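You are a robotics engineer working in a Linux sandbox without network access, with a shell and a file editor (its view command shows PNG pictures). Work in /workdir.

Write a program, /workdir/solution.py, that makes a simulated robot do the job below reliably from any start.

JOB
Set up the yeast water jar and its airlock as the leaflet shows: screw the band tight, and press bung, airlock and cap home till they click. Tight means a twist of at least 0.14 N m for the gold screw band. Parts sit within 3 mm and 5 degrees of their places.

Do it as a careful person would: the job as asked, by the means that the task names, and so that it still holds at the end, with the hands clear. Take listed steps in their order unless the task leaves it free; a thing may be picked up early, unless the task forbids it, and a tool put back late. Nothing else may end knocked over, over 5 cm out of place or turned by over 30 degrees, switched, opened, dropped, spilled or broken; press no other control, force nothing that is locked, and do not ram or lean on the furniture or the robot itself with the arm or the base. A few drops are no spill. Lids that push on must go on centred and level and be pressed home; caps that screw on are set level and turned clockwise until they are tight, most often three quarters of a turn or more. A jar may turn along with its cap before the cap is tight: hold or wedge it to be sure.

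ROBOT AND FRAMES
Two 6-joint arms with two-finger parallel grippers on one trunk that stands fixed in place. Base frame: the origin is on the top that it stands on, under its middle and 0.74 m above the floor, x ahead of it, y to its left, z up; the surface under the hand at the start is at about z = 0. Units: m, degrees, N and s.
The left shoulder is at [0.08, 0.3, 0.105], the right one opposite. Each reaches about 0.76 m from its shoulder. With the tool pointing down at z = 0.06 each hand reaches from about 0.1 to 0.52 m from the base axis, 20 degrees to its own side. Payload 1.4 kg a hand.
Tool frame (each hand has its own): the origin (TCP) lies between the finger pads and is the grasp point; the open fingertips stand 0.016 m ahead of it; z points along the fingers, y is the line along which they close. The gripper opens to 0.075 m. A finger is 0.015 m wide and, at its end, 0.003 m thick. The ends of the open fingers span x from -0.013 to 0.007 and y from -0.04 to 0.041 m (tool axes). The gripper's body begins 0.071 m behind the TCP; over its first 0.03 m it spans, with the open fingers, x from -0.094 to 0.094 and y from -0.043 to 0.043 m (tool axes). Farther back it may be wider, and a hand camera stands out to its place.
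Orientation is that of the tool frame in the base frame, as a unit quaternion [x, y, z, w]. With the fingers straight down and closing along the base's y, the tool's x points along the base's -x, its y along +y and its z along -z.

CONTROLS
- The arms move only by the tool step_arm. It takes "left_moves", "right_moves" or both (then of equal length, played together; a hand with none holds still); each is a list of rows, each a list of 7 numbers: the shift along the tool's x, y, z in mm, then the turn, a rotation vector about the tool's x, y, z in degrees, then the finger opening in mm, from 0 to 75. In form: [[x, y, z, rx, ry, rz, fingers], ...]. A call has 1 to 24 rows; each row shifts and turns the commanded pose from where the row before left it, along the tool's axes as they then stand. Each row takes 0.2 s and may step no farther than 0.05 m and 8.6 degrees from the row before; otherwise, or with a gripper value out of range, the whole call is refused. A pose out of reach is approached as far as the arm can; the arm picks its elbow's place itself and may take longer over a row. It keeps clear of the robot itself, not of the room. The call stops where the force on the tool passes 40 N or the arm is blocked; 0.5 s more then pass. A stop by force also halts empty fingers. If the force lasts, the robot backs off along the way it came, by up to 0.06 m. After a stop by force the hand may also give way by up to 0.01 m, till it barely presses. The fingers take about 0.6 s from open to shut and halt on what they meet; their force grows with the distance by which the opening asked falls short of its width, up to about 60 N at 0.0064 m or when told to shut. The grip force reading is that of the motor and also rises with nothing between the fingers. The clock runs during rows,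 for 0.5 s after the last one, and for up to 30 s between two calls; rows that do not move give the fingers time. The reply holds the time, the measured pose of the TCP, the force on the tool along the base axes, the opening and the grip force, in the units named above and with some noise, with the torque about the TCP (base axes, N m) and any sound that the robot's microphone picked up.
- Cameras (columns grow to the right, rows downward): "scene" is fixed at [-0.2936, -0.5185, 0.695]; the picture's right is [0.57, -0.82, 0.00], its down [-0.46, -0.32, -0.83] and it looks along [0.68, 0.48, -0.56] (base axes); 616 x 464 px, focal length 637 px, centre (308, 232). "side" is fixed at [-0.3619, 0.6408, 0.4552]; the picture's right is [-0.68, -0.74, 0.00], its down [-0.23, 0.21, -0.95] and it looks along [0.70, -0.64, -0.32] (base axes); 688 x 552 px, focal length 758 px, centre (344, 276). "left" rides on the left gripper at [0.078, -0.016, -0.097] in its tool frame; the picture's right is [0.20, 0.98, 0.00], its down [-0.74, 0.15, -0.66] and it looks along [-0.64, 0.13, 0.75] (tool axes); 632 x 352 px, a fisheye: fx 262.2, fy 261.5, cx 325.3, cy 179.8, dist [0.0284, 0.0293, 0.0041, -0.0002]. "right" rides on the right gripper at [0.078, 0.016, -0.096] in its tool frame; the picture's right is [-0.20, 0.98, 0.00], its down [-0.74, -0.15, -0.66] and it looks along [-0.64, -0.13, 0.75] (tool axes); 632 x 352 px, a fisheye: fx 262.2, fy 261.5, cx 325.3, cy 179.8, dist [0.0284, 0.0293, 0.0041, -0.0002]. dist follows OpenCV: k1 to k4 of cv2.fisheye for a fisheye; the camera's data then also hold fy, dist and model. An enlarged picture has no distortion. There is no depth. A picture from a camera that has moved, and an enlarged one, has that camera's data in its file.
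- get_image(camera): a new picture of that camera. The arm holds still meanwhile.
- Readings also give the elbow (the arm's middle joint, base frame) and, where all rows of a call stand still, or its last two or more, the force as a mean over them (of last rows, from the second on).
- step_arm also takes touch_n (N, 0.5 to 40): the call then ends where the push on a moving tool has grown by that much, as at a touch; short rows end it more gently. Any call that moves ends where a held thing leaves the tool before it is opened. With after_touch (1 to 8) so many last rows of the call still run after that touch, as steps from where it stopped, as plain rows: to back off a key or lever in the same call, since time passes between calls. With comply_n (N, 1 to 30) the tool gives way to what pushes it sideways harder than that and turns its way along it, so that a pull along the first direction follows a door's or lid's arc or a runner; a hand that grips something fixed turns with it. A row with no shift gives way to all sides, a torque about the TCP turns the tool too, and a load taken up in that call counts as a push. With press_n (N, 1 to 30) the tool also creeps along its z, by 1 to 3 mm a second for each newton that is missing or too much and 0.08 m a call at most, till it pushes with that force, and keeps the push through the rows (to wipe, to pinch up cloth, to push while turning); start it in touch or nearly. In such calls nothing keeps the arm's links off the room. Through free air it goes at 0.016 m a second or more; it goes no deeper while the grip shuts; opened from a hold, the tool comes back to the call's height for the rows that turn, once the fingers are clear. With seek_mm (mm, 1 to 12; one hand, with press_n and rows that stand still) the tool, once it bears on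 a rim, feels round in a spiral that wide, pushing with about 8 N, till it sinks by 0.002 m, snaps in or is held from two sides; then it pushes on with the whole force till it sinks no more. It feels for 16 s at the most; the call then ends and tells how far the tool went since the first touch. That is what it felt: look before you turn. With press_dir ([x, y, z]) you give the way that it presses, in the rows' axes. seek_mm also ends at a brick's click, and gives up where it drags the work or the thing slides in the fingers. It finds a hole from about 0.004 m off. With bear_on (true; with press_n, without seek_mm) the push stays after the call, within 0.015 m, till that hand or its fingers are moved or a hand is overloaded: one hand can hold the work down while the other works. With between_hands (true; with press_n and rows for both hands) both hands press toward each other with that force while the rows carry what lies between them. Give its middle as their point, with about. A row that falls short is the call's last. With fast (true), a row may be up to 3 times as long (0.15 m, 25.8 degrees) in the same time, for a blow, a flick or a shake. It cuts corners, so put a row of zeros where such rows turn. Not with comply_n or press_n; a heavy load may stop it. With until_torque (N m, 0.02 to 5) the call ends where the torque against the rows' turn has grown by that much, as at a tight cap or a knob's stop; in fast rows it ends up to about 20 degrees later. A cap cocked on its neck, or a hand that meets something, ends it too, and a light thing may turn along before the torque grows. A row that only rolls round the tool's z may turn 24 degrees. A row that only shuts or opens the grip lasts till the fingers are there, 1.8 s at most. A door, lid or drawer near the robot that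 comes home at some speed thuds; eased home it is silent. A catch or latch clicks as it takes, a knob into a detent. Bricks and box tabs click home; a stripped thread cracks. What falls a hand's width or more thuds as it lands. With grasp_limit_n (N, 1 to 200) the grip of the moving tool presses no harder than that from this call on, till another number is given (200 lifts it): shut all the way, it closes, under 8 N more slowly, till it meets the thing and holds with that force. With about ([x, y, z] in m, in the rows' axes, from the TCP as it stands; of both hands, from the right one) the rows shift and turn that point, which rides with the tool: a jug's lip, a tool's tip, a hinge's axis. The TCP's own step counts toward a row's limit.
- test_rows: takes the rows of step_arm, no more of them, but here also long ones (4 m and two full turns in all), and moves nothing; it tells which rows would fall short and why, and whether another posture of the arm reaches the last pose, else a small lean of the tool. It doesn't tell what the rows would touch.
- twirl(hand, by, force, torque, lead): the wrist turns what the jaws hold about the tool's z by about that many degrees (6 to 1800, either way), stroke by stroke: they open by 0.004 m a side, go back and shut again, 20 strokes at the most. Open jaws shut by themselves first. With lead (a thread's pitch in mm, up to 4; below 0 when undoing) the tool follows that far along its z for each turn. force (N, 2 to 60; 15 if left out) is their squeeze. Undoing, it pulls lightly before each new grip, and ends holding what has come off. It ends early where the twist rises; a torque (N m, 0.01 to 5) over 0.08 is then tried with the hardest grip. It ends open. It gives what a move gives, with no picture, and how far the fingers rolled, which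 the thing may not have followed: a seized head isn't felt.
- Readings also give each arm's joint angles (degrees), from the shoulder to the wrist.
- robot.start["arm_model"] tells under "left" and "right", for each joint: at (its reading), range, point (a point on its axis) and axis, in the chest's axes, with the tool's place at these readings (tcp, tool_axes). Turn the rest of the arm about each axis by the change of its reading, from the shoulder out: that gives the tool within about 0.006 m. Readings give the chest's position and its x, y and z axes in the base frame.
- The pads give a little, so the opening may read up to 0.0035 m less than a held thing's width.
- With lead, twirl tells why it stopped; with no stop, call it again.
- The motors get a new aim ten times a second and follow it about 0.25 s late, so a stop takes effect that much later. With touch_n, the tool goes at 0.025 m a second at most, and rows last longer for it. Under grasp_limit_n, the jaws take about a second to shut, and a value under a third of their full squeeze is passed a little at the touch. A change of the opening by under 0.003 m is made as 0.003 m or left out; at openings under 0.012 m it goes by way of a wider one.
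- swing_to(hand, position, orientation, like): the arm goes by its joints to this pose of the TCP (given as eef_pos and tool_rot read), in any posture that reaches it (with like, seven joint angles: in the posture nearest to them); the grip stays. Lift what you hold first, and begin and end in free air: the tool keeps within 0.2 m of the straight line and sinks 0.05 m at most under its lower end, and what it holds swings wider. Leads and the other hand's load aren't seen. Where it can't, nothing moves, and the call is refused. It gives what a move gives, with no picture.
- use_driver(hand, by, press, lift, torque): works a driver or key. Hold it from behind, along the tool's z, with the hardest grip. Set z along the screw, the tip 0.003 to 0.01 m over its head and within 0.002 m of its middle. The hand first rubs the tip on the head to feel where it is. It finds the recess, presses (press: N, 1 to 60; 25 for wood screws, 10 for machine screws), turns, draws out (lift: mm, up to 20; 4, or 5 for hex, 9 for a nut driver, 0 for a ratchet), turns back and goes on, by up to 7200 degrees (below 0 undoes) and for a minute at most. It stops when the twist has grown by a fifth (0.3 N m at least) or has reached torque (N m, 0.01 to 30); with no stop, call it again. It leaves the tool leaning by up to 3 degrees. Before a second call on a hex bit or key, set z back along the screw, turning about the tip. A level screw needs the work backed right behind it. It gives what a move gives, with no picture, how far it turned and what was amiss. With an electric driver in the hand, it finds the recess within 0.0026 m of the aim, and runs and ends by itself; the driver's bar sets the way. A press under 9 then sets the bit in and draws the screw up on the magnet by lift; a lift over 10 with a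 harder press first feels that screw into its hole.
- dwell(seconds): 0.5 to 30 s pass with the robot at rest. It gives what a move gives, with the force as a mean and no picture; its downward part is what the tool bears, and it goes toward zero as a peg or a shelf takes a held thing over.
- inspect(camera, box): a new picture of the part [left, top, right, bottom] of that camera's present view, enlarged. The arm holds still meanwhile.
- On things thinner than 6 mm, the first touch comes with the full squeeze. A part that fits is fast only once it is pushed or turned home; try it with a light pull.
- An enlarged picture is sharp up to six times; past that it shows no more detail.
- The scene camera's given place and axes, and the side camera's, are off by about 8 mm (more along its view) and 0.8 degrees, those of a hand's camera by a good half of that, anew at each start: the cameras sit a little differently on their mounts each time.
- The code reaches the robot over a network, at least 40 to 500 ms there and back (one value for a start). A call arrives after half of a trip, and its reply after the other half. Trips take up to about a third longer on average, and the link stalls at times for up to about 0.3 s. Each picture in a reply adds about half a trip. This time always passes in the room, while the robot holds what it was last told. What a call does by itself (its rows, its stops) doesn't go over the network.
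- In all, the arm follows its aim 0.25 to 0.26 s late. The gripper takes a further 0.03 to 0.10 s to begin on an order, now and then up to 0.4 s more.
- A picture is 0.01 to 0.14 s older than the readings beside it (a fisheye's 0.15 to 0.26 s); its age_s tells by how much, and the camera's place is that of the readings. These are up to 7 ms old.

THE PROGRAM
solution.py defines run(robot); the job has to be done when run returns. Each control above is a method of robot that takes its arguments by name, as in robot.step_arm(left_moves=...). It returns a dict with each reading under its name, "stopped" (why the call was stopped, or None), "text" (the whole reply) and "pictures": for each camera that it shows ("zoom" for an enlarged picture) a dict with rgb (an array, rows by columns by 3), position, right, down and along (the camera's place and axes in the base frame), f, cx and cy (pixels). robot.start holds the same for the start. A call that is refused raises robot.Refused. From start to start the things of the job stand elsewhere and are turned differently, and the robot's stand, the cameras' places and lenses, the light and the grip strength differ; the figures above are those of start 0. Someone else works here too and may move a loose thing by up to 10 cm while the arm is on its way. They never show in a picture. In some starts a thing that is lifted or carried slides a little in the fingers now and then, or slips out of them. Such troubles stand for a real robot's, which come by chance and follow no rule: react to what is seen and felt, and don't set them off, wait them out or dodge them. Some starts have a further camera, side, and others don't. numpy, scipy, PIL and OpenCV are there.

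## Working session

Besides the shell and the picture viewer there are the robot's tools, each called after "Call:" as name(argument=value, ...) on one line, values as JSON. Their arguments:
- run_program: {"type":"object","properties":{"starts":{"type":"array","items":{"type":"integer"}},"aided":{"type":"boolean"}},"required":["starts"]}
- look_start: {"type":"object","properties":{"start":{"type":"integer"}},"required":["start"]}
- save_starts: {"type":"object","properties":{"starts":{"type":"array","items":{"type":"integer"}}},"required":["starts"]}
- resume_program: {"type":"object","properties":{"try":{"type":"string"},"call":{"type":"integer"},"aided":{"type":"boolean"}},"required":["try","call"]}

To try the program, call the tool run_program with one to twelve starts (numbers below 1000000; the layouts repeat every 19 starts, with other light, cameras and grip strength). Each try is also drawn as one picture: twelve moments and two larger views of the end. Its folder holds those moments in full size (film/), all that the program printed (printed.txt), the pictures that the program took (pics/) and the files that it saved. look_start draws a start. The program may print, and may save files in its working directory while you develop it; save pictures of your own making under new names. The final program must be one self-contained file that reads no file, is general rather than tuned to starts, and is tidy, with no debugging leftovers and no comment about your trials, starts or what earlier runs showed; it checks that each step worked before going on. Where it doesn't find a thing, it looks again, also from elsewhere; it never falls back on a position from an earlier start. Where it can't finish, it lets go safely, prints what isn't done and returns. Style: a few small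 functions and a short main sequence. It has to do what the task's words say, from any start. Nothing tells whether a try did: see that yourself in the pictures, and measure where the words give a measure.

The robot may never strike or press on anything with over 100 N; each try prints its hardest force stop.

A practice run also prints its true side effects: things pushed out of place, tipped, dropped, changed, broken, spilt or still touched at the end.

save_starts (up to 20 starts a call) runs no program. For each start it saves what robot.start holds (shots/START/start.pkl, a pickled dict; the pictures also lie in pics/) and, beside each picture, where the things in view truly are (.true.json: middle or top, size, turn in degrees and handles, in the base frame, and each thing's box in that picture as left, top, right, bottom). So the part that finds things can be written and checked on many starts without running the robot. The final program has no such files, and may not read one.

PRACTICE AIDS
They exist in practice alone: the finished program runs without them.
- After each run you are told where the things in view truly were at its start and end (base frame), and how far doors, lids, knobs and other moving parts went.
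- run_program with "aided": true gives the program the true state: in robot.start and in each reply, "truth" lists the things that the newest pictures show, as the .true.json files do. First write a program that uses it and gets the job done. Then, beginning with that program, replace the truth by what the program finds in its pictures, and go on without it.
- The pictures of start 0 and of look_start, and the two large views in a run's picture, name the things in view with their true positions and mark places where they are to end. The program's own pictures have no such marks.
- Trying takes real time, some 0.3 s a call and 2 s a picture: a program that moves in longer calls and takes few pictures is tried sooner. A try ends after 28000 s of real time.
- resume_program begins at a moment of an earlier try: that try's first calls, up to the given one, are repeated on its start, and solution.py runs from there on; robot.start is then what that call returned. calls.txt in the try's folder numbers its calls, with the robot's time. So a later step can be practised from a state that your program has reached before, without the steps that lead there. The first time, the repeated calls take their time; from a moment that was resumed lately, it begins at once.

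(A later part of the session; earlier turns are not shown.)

View /tmp/o.png

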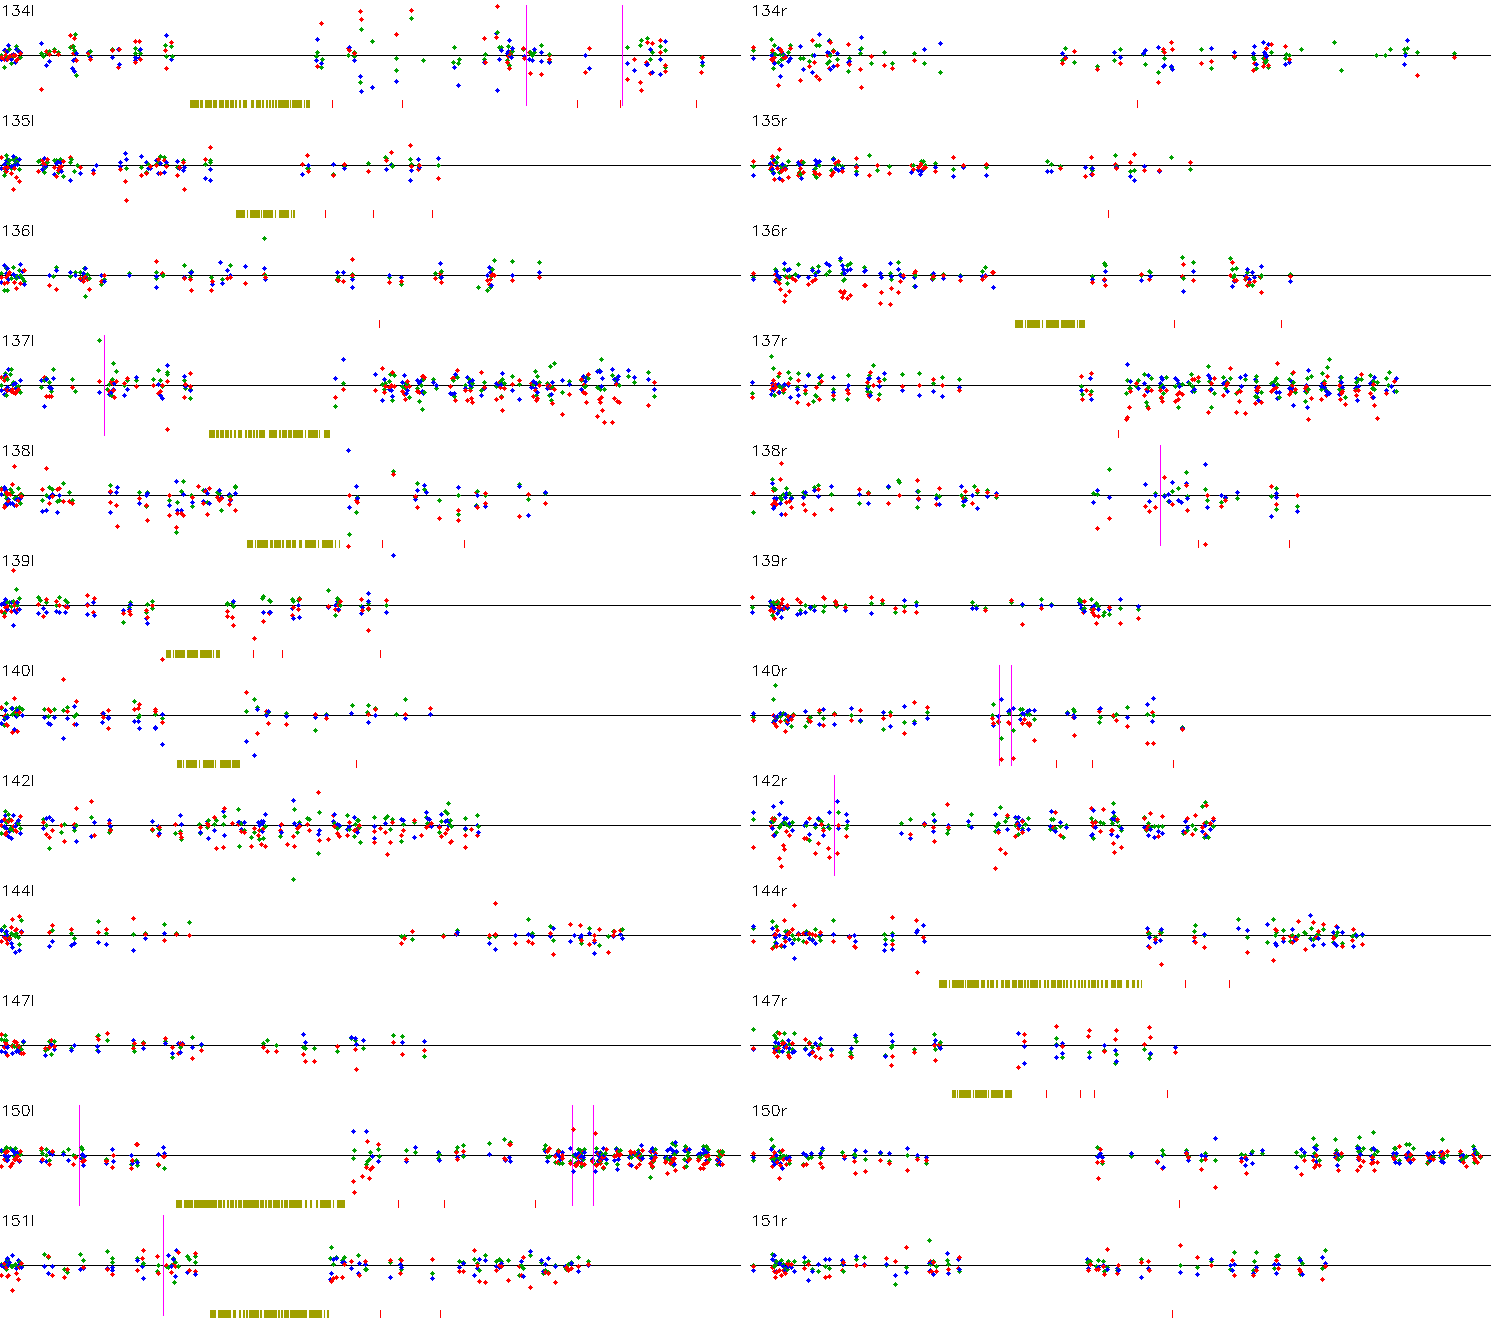

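```bash
cd /workdir; for s in 134 135 136 137 138 139 140 144 147 150 151; do echo "== $s $(grep -h '^plan band' runs/027_start$s/log.txt | tr '\n' '|')"; grep -h '^stroke' runs/027_start$s/log.txt | awk '{printf "%s/%s/%s ", $2,$3,$4}'; echo; awk '/^twists/{p=1} p{printf "%s", $0} /\] -?[0-9.]+$/{if(p){print ""};p=0}' runs/027_start$s/log.txt | sed 's/  */ /g' | sed -E 's/^(twists [0-9]+ .{30}).*(.{60})$/\1 ... \2/'; grep -h 'check band' runs/027_start$s/log.txt; done
```

```text
== 134 plan band 5.1 left 73.0 30.0 8.0 0|
27/38/-4.0 28/2/2.77 29/2/0.93 30/2/2.74 31/2/2.14 32/2/1.73 33/2/1.47 34/2/2.41 35/2/1.19 36/2/1.16 37/2/3.44 38/2/0.48 39/2/1.95 40/2/1.47 41/2/2.31 42/2/2.91 43/2/1.05 44/2/3.33 45/2/2.88 46/2/1.35 47/2/0.95 48/2/1.65 49/2/-0.38 50/2/1.39 51/2/0.46 52/2/0.32 89/38/-1.38 126/39/-2.87 
twists 137 [-1 2 9 6 5 9 5 10 8 7 6 4 6 6 ... 9 5 7 7 8 9 8 9 11 5 7 7 9 14 16 24 26 26 28 32 21 54] -3.87
check band [ 0.19 -0.18  0.3 ] True True
== 135 plan band 5.74 left 73.0 40.0 8.0 0|
32/35/-3.91 66/35/-3.98 100/35/-6.45 134/35/-6.94 
twists 137 [ 7 7 6 10 8 5 5 7 8 7 9 8 4 9 ...  3 6 5 8 5 7 9 11 7 8 2 7 5 7 12 13 16 21 24 24 26 47] -8.54
check band [ 0.47 -0.16  0.37] True True
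== 136 plan band 5.91 left 73.0 25.0 8.0 0|plan band 5.67 right 73.0 25.0 8.0 0|
20/35/-2.99 54/35/-5.23 88/35/-6.23 122/35/-7.94 
twists 138 [ 5 7 8 8 4 6 8 8 4 8 6 6 7 8  ... 5 7 3 6 7 5 4 5 5 6 6 7 6 9 9 11 16 15 18 19 28 28 37] -9.29
check band [ 0.23 -0.23  0.39] True True
== 137 plan band 5.01 left 73.0 30.0 8.0 0|
18/35/-3.98 19/2/-3.69 20/2/-3.05 21/2/-3.76 22/2/-4.52 23/2/-3.98 24/2/-4.22 25/2/-4.21 26/2/-4.28 27/2/-4.47 28/2/-2.97 29/2/-3.98 30/2/-4.49 31/2/-4.68 32/2/-5.27 33/2/-7.41 34/2/-4.57 35/2/-6.2 36/2/-4.83 37/2/-5.98 38/2/-5.13 39/2/-3.86 40/2/-5.93 41/2/-4.64 42/2/-5.65 43/2/-4.86 44/2/-6.09 79/36/-8.23 114/36/-11.03 
twists 134 [ 8 9 6 8 8 7 4 5 5 13 8 7 6 5 ... 7 7 5 9 10 3 8 7 4 6 4 6 7 5 8 9 12 14 21 21 27 27 34] -11.0
check band [ 0.23 -0.21  0.37] True True
== 138 plan band 5.61 left 73.0 40.0 8.0 0|plan band 5.74 left 73.0 35.0 8.0 0|plan band 5.7 left 73.0 35.0 8.0 0|
20/36/-3.66 55/37/-7.92 56/2/-5.78 57/2/-5.83 58/2/-6.24 59/2/-7.08 60/2/-5.39 61/2/-5.31 62/2/-7.04 63/2/-5.07 64/2/-7.03 65/2/-11.04 101/37/-12.03 136/37/-11.88 
twists 138 [ 6 5 4 5 7 7 7 6 6 8 9 6 1 7  ... 10 6 6 8 8 6 6 0 0 7 8 6 3 9 12 18 17 15 18 26 27 45] -12.86
check band [ 0.35 -0.18  0.34] True True
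== 139 plan band 4.64 left 73.0 40.0 8.0 0|
14/38/-2.74 51/38/-5.79 88/38/-7.73 125/38/-7.88 
twists 137 [ 9 3 6 9 3 10 9 5 6 5 11 8 3  ... 1 4 7 4 5 3 3 6 8 5 5 6 7 8 6 11 10 20 23 23 23 28 60] -8.81
check band [ 0.26 -0.23  0.35] True True
== 140 plan band 5.37 left 73.0 30.0 8.0 0|
12/35/-2.56 46/35/-3.59 80/35/-6.59 114/35/-5.72 
twists 136 [ 5 4 6 4 9 2 8 8 6 10 7 4 2 5 ... 8 7 8 7 5 9 7 8 7 6 7 5 6 3 4 11 13 18 22 20 30 28 67] -8.44
check band [ 1.04 -0.17  0.09] True True
== 144 plan band 6.35 right 73.0 25.0 8.0 0|
21/37/-2.92 57/37/-4.75 93/38/-7.14 94/2/-7.15 95/2/-6.97 96/2/-7.22 97/2/-7.78 98/2/-7.69 99/2/-7.23 100/2/-7.39 101/2/-8.06 102/2/-6.36 103/2/-7.39 104/2/-6.95 105/2/-7.25 106/2/-7.6 107/2/-7.92 108/2/-7.17 109/2/-7.66 110/2/-7.64 111/2/-7.27 112/2/-7.58 113/2/-7.55 114/2/-7.45 115/2/-7.94 116/2/-7.97 117/2/-7.66 118/2/-6.59 119/2/-7.31 120/2/-7.9 121/2/-7.65 122/2/-7.66 123/2/-8.14 124/2/-7.53 125/2/-7.94 126/2/-7.98 127/2/-7.86 128/2/-8.93 129/2/-7.55 130/2/-8.12 131/2/-8.64 132/2/-8.43 133/2/-8.09 134/2/-8.63 135/2/-7.42 136/2/-8.88 137/2/-9.57 
twists 138 [10 6 10 6 9 7 5 8 10 7 8 8 8  ... 10 6 7 5 5 11 4 0 9 4 6 15 18 19 25 28 26 28 22 32 48] -9.57
check band [ 0.3  -0.17  0.54] True True
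== 147 plan band 6.5 left 73.0 40.0 8.0 0|plan band 5.52 right 73.0 30.0 8.0 0|
10/38/-2.56 47/38/-4.85 84/38/-5.17 121/38/-6.89 
twists 137 [ 9 10 8 3 4 7 5 7 1 8 4 3 5 7 ... 4 6 4 5 7 7 6 7 5 7 6 8 3 6 9 15 20 17 23 28 28 30 35] -8.47
check band [ 0.5  -0.18  0.35] True True
== 150 plan band 5.69 left 73.0 25.0 8.0 0|
19/38/-4.57 20/2/-2.94 21/2/-2.45 22/2/-2.71 23/2/-3.27 24/2/-3.88 25/2/-3.77 26/2/-3.36 27/2/-2.97 28/2/-3.4 29/2/-3.27 30/2/-3.61 31/2/-3.47 32/2/-3.06 33/2/-2.68 34/2/-4.0 35/2/-3.98 36/2/-3.17 37/2/-3.19 38/2/-3.36 39/2/-4.09 40/2/-3.54 41/2/-3.97 42/2/-3.63 43/2/-3.86 44/2/-3.42 45/2/-4.51 46/2/-3.71 47/2/-3.79 48/2/-3.5 49/2/-4.08 50/2/-4.25 51/2/-4.34 52/2/-3.92 53/2/-4.11 54/2/-3.82 55/2/-4.37 56/2/-5.12 57/2/-3.97 58/2/-4.41 59/2/-3.94 60/2/-4.21 61/2/-4.21 62/2/-4.95 63/2/-4.87 64/2/-4.66 65/2/-4.55 66/2/-8.74 67/2/-5.47 68/2/-6.9 105/38/-7.56 
twists 135 [ 3 6 7 5 0 8 7 7 5 2 5 5 7 8  ... 4 7 7 7 6 9 5 6 5 9 6 6 3 8 11 7 12 15 22 23 27 28 45] -7.35
check band [ 0.72 -0.28  0.57] True True
== 151 plan band 5.81 left 73.0 20.0 8.0 0|plan band 5.81 left 73.0 20.0 8.0 0|
17/33/-4.18 49/34/-5.72 50/2/-5.57 51/2/-5.33 52/2/-4.53 53/2/-6.26 54/2/-6.22 55/2/-5.2 56/2/-5.69 57/2/-6.5 58/2/-6.65 59/2/-4.97 60/2/-5.38 61/2/-4.55 62/2/-5.16 63/2/-5.37 64/2/-5.42 65/2/-5.31 66/2/-5.53 67/2/-5.91 68/2/-5.49 69/2/-6.09 102/34/-7.63 135/34/-9.1 
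twists 137 [ 6 4 7 10 7 7 7 10 6 9 3 5 7  ... 3 6 6 5 7 5 5 8 5 6 8 7 10 11 13 14 18 27 25 27 26 63] -8.35
check band [ 0.61 -0.17  0.23] True True
```

```bash
cd /workdir; ls; wc -l src/*; cat build.sh; cat solution.py
```

```text
build.sh
cp
dev
pics
runs
shots
solution.py
src
start0
tab.py
   86 src/a_geom.py
  233 src/b_arm.py
  223 src/c_see.py
  187 src/d_cell.py
  267 src/e_find.py
  221 src/f_pick.py
  194 src/g_place.py
  105 src/h_main.py
 1516 total
#!/bin/bash
cd /workdir/src; cat [a-z]_*.py > /workdir/dev/main.py
import sys;sys.path.insert(0,'/workdir/dev')
import importlib,time,shutil,os,traceback
import main
from main import *
from rec import *
import rec
LOG=open('log.txt','w')
def note(*a):
    print(*[np.round(x, 2) if isinstance(x, (float, np.ndarray)) else x for x in a],file=LOG,flush=True)
    if a[0]=='TROUBLE': print(''.join(traceback.format_tb(a[2].__traceback__)[-4:]),file=LOG,flush=True)
main.note=rec.print=note
_assemble=main.assemble
def assemble(cell,step):
    checkpoint(cell,step.part.name)
    return _assemble(cell,step)
main.assemble=assemble
def run(robot):
    robot=Counting(robot);t=time.process_time();shutil.copy('/workdir/dev/main.py','main_used.py')
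    if robot.start['time_s']>1:
        cell,k=restore(robot)
        main.Cell=lambda r:cell;main.rise=main.survey=lambda c:0
        _ms=main.make_steps;main.make_steps=lambda c:_ms(c)[len(c.stack)-1:]
    else:
        _survey=main.survey
        def survey(cell): _survey(cell);dump(robot,cell)
        main.survey=survey
    try: main.run(robot)
    finally: dump_sent();note('cpu',round(time.process_time()-t),'t',robot.last['time_s'])
```

```bash
cd /workdir; cat src/a_geom.py src/b_arm.py
```

```text
"""Sets up the yeast water jar and its airlock.

The hand cameras find the parts by colour and measure them by fitting outlines. The stand serves
as a gauge for the arms' reading errors. One arm carries a part while the other watches from the
side. Lengths are in metres and angles in radians, except in the tables of shapes (mm).
"""
from contextlib import suppress
from copy import copy

import cv2
import numpy as np
from scipy.optimize import least_squares
from scipy.spatial.transform import Rotation

MM, DEG = 0.001, np.pi / 180
BOARD_TOP = 12 * MM
UP = np.array([0.0, 0.0, 1.0])
inv, norm = np.linalg.inv, np.linalg.norm
random = np.random.default_rng(0)


class Trouble(Exception):
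    """A step did not work out."""


class Blocked(Trouble):
    """An arm has no way to a place; it has not moved."""


# ---------------------------------------------------------------- poses

def pose(R=np.eye(3), p=(0, 0, 0)):
    T = np.zeros(np.broadcast_shapes(np.shape(R)[:-2], np.shape(p)[:-1]) + (4, 4))
    T[..., :3, :3], T[..., :3, 3], T[..., 3, 3] = R, p, 1
    return T


def turn(axis, angle):
    R, i, j = np.zeros(np.shape(angle) + (3, 3)), (axis + 1) % 3, (axis + 2) % 3
    R[..., axis, axis], R[..., i, i], R[..., j, j] = 1, np.cos(angle), np.cos(angle)
    R[..., j, i], R[..., i, j] = np.sin(angle), -np.sin(angle)
    return R


def aimed(heading, tilt):
    """Tool axes that point down, tilted toward the heading, with the jaws closing level."""
    return turn(2, heading) @ turn(1, np.pi - np.asarray(tilt))


def apply(T, points):
    return points @ T[..., :3, :3].swapaxes(-1, -2) + (T[:3, 3] if T.ndim == 2 else T[..., None, :3, 3])


def shifted(T, shift):
    return pose(T[..., :3, :3], T[..., :3, 3] + shift)


def twist(x):
    return pose(Rotation.from_rotvec(x[3:]).as_matrix(), x[:3])


def untwist(T):
    return np.concatenate([T[..., :3, 3], Rotation.from_matrix(T[..., :3, :3]).as_rotvec()], -1)


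def unit(v):
    return v / np.maximum(norm(v, axis=-1, keepdims=True), 1e-12)


def heading(v):
    return np.arctan2(v[..., 1], v[..., 0])


def wrap(angle, period=2 * np.pi):
    return (angle + period / 2) % period - period / 2


def grid(*axes):
    return np.stack(np.meshgrid(*axes, indexing='ij'), -1).reshape(-1, len(axes))


def spread(mm, degrees):
    """Standard deviations of a pose: three shifts and three turns."""
    return np.r_[np.ones(3) * mm * MM, np.ones(3) * degrees * DEG]


# ---------------------------------------------------------------- the arm

LINKS = np.array([[0, 0, 0], [20, 0, 0], [0, 0, 264], [-60, 0, 245], [0, 0, 74], [0, 0, 0], [44, 0, 166.3]]) * MM
AXES = [2, 1, 1, 1, 0, 2]
LIMITS = np.array([[-140, -88, 2, -88, -88, -118], [140, 118, 175, 88, 88, 118]]) * DEG
STIFFNESS = np.array([80, 80, 80, 10, 10, 10])
FRICTION = np.array([0.5, 1.0, 1.0, 1.0, 0.8, 0.75]) * DEG     # how far a moving joint trails its aim
KICK = np.array([0.9, 1.8, 1.5, 1.5, 1.3, 1.2]) * DEG          # the one-row pulse that just frees it
BACKLASH = np.array([0.15, 0.05, 0.03, 0.03, 0.08, 0.08]) * DEG
SAG = np.array([0, 0.05, 0.1, 0.2, 0.7, 0.6]) * DEG            # unread bend per N m
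MASSES = [(1, 1.2, [0, 0, 0.13]), (2, 1.0, [-0.03, 0, 0.12]), (3, 0.75, [0, 0, 0.054]), (5, 0.7, [0.014, 0, 0.076])]
# What calibration finds: the base's pose, the joints' zeros, their sag and the camera's mount.
ERROR_SPREAD = np.r_[spread(6, 1), np.full(6, 2 * DEG), 0.6 * SAG + 1e-6, spread(4, 0.5)]


def chain(q, base):
    """The frames of the six joints and of the tool."""
    frames = [base]
    for i in range(6):
        frames.append(frames[-1] @ pose(turn(AXES[i], q[..., i]), LINKS[i]))
    return frames[1:] + [frames[-1] @ pose(p=LINKS[6])]


def solve_joints(T, base):
    T = inv(base) @ T
    wrist = T[..., :3, 3] - T[..., :3, :3] @ LINKS[6]
    R = turn(2, -heading(wrist)) @ T[..., :3, :3]
    pitch = wrap(np.arctan2(R[..., 0, 2], R[..., 2, 2]) - 2.4) + 2.4
    r = norm(wrist[..., :2], axis=-1) - LINKS[1, 0] - LINKS[4, 2] * np.sin(pitch)
    z = wrist[..., 2] - LINKS[4, 2] * np.cos(pitch)
    upper, fore = norm(LINKS[2]), norm(LINKS[3])
    bend = np.arccos(np.clip((r * r + z * z - upper ** 2 - fore ** 2) / (2 * upper * fore), -1, 1))
    shoulder = np.arctan2(r, z) - np.arctan2(fore * np.sin(bend), upper + fore * np.cos(bend))
    elbow = np.where(bend > 0.2, bend - np.arctan2(LINKS[3, 0], LINKS[3, 2]), -1)
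    return np.stack([heading(wrist), shoulder, elbow, pitch - shoulder - elbow,
                     -np.arcsin(R[..., 1, 2].clip(-1, 1)), np.arctan2(R[..., 1, 0], R[..., 1, 1])], -1)


def room(q):
    """How far the joints are from their limits."""
    return np.minimum(q - LIMITS[0], LIMITS[1] - q).min(-1)


def jacobian(frames, point):
    axes = np.stack([F[..., :3, a] for F, a in zip(frames, AXES)], -2)
    arms = np.stack([point - F[..., :3, 3] for F in frames[:6]], -2)
    return np.concatenate([np.cross(axes, arms), axes], -1).swapaxes(-1, -2)


def weight_torques(q, base):
    frames = chain(q, base)
    return sum(-9.81 * kg * (np.arange(6) <= link) * jacobian(frames, (frames[link] @ [*at, 1])[..., :3])[..., 2, :]
               for link, kg, at in MASSES)


class Arm:
    """One arm. Joint angles are as the motors read them; poses are where the tool truly is."""

    def __init__(self, robot, side):
        self.robot, self.side, self.sign = robot, side, 1 if side == 'left' else -1
        self.mirror = np.where([1, 0, 0, 0, 1, 1], -self.sign, 1)
        self.base = pose(p=[0.06, 0.3 * self.sign, 0.105])
        self.errors, self.slack, self.q = np.zeros(24), np.zeros(6), None
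        self.kick, self.trail = np.array([KICK, KICK]), np.array([FRICTION, FRICTION])
        self.held, self.grip, self.opening, self.wood = None, None, 75 * MM, None
        self.snapped = self.at_part = False
        self.read(robot.start)
        self.aim = self.q.copy()
        self.lens = robot.start['pictures'][side]
        self.mount = inv(chain(self.q, self.base)[6]) @ camera_pose(self.lens)

    def read(self, reply):
        """Takes the readings; the joint angles are refined with the finer reading of the TCP."""
        get = lambda name: np.array(reply[f'{self.side}_{name}'], float)
        q = (np.delete(get('joint angles'), 2) - [0, 0, 0, 0, 90, 0]) * DEG * self.mirror
        frames = chain(q, self.base)
        J = jacobian(frames, frames[6][:3, 3])[:3]
        self.moved_to(q + J.T @ np.linalg.solve(J @ J.T + 0.02 * np.eye(3), get('eef_pos') - frames[6][:3, 3]))
        self.gap, self.force, self.torque, self.reply = float(get('finger_gap')), get('contact_force'), get('wrist_torque'), reply
        self.snapped |= any(line.startswith('heard') and ('snap' in line or 'click' in line) for line in reply['text'].splitlines())

    def moved_to(self, q):
        if self.q is not None:
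            self.slack = np.clip(self.slack + q - self.q, -BACKLASH, BACKLASH)
        self.q = q

    def bend(self, q, errors):
        return errors[6:12] + (SAG + errors[12:18]) * weight_torques(q, self.base)

    def frames(self, q=None, errors=None, slack=None):
        q, errors = self.q if q is None else q, self.errors if errors is None else errors
        slack = self.slack if slack is None else slack
        return chain(q - slack + self.bend(q, errors), self.base @ twist(errors[:6]))

    def tool(self, q=None):
        return self.frames(q)[6]

    def eye(self, errors=None):
        """The camera's pose in the tool frame."""
        return self.mount @ twist((self.errors if errors is None else errors)[18:])

    def joints(self, T):
        q = solve_joints(T, self.base @ twist(self.errors[:6]))
        return q + self.slack - self.bend(q - self.errors[6:12], self.errors)

    def yielding(self, q, force, point):
        """How far past q to aim, so that the tool exerts this force at the point (tool frame)."""
        frames = self.frames(q)
        return np.asarray(force) @ jacobian(frames, (frames[6] @ [*point, 1])[..., :3])[..., :3, :] / STIFFNESS

    def overreach(self, q, aim):
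        return norm((self.tool(aim) - self.tool(q))[..., :3, 3], axis=-1)

    def rows(self, start, aims):
        tools = chain(np.vstack([start, aims]), self.base)[6]
        return untwist(inv(tools[:-1]) @ tools[1:]) / spread(1, 1)

    def send(self, aims, **options):
        """Plays joint aims, one a row. Returns why it stopped, if it did."""
        for i in range(0, len(aims), 24):
            part = np.array(aims[i:i + 24])
            rows = np.c_[self.rows(self.aim, part), np.full(len(part), self.opening / MM)]
            reply = self.robot.step_arm(**{f'{self.side}_moves': rows.tolist()}, **options)
            self.read(reply)
            self.aim = part[-1]
            stop = reply['stopped'] or ('out of reach' if 'out of reach' in reply['text'] else None)
            if stop:
                self.aim = self.q.copy()
                return stop

    def glide(self, start, aim, pace=1.0):
        """Aims from the one to the other, easing in and out."""
        size = np.abs(self.rows(start, np.linspace(start, aim, 21)[1:]))
        count = 20 * max(norm(size[:, :3], axis=1).max() / 45, norm(size[:, 3:], axis=1).max() / 8) / pace
        steps = np.ones(int(np.ceil(count)) + 1 if count > 1 else 1)
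        steps[[0, -1]] = 0.5
        return list(start + (aim - start) * (np.cumsum(steps) / steps.sum())[:, None])

    def load(self, q):
        return self.yielding(q, UP * self.held.weight, apply(self.grip, self.held.middle)) if self.held else 0 * q

    def play(self, aims, **options):
        """Like send, from wherever the aim is; a stop means trouble."""
        stop = self.send(self.glide(self.aim, aims[0])[:-1] + list(aims), **options)
        if stop:
            raise Trouble(f'the {self.side} arm stopped: {stop}')

    def lead(self, change):
        """How far to aim ahead of joints that are to move by this much."""
        return np.where(change > 0, self.trail[1], self.trail[0]) * np.clip(change / (0.5 * DEG), -1, 1)

    def go(self, q, pace=1.0):
        """Goes to q, aiming past it by what friction and load will take, and learns how much that is."""
        if room(q) < 0:
            raise Trouble(f'the {self.side} arm cannot reach that far')
        way, ahead = np.sign(q - self.q) * (np.abs(q - self.q) > 1.5 * DEG), self.lead(q - self.q)
        start = self.q + self.load(self.q) + ahead
        self.play([start] + self.glide(start, q + self.load(q) + ahead, pace))
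        which = (way > 0).astype(int), np.arange(6)
        self.trail[which] = np.clip(self.trail[which] + 0.2 * np.clip(way * (q - self.q), -DEG, DEG), 0, 3 * FRICTION)

    def relax(self):
        self.play([self.q + self.load(self.q)])

    def nudge(self, step):
        """Moves the joints by small steps with one short pulse each, and learns the pulses' size."""
        way = np.sign(step) * (np.abs(step) > 0.04 * DEG)
        which, before, rest = ((way > 0).astype(int), np.arange(6)), self.q, self.q + step + self.load(self.q)
        self.play([rest, rest + way * self.kick[which], rest])
        short = np.abs(way) * (np.abs(step) - way * (self.q - before))
        stuck = np.abs(way) * (way * (self.q - before) < 0.03 * DEG)
        self.kick[which] = np.clip(self.kick[which] + np.clip(0.6 * short, -0.4 * DEG, 0.3 * DEG) + 0.2 * DEG * stuck, 0, 2 * KICK)

    def correction(self, goal, frame):
        """The joint steps that bring a frame on the tool to the goal, sparing the big joints if it can,
        and the shift that each step gives."""
        frames = self.frames()
        now, weight = frames[6] @ frame, np.r_[1, 1, 1, 0.025, 0.025, 0.025]
        error = weight * np.r_[goal[:3, 3] - now[:3, 3], untwist(goal @ inv(now))[3:]]
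        for used in ([0, 1, 0, 1, 1, 1], 1):
            J = weight[:, None] * jacobian(frames, now[:3, 3]) * used
            step = np.linalg.solve(J.T @ J + 1e-5 * np.eye(6), J.T @ error)
            if norm(J @ step - error) < 0.45 * MM:
                break
        return step, J

    def settle(self, goal, frame, within, joints=1, tries=10):
        """Nudges these joints until the rest of their way is this short. Returns whether it was so from the start."""
        for count in range(tries):
            step, J = self.correction(goal, frame)
            if norm(J @ (step * joints)) < within:
                break
            self.nudge(step * joints)
        return count == 0

    def jaws(self, opening, force=200):
        self.opening = min(opening, 75 * MM)
        self.send([self.aim], grasp_limit_n=force)

    def synchronise(self):
        """Tells the motors their aim outright; rows only give steps from it."""
        T = chain(self.aim, self.base)[6]
        like = np.insert(self.aim * self.mirror / DEG + [0, 0, 0, 0, 90, 0], 2, 0)
        self.read(self.robot.swing_to(hand=self.side, position=T[:3, 3].tolist(), like=like.tolist(),
                                      orientation=Rotation.from_matrix(T[:3, :3]).as_quat().tolist()))

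    def look(self, point=None, size=None):
        """A picture from the hand camera; with a point, enlarged to a field of that size around it."""
        self.relax()
        if point is None:
            picture = self.robot.get_image(camera=self.side)['pictures'][self.side]
        else:
            whole = View(self.lens, self.tool() @ self.eye())
            half = max(53, whole.f[0] * size / norm(point - whole.pose[:3, 3]) / 2)
            middle = np.clip(whole.project(point), 30, whole.size - 30)
            box = np.r_[np.maximum(middle - half, 0), np.minimum(middle + half, whole.size)]
            picture = self.robot.inspect(camera=self.side, box=box.astype(int).tolist())['pictures']['zoom']
        self.moved_to(solve_joints(camera_pose(picture) @ inv(self.mount), self.base))
        return View(picture, self.tool() @ self.eye(), self)


def hand_distance(points, gap):
    """Roughly how far points in the tool frame lie outside the gripper."""
    x, y, z = points[..., 0] / MM, np.abs(points[..., 1]) / MM, points[..., 2] / MM
    half = gap / 2 / MM
    outer = half + np.maximum(3 + 0.15 * (16 - z), 6 - 0.32 * z)
    slope = np.minimum(0.77 * (-4 - x) - 0.63 * (16 - z), z + 40 + 0.3 * np.minimum(-50 - x, 50))
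    pieces = [(x - 7, slope, -94 - x, z - 16, -62 - z, half - y, y - outer),
              (x - 7, -94 - x, z + 58, -88 - z, y - 45),
              (np.hypot(x + 44, y) - 30, z + 80, -200 - z)]
    return MM * np.min([np.max(np.broadcast_arrays(*piece), 0) for piece in pieces], 0)
```

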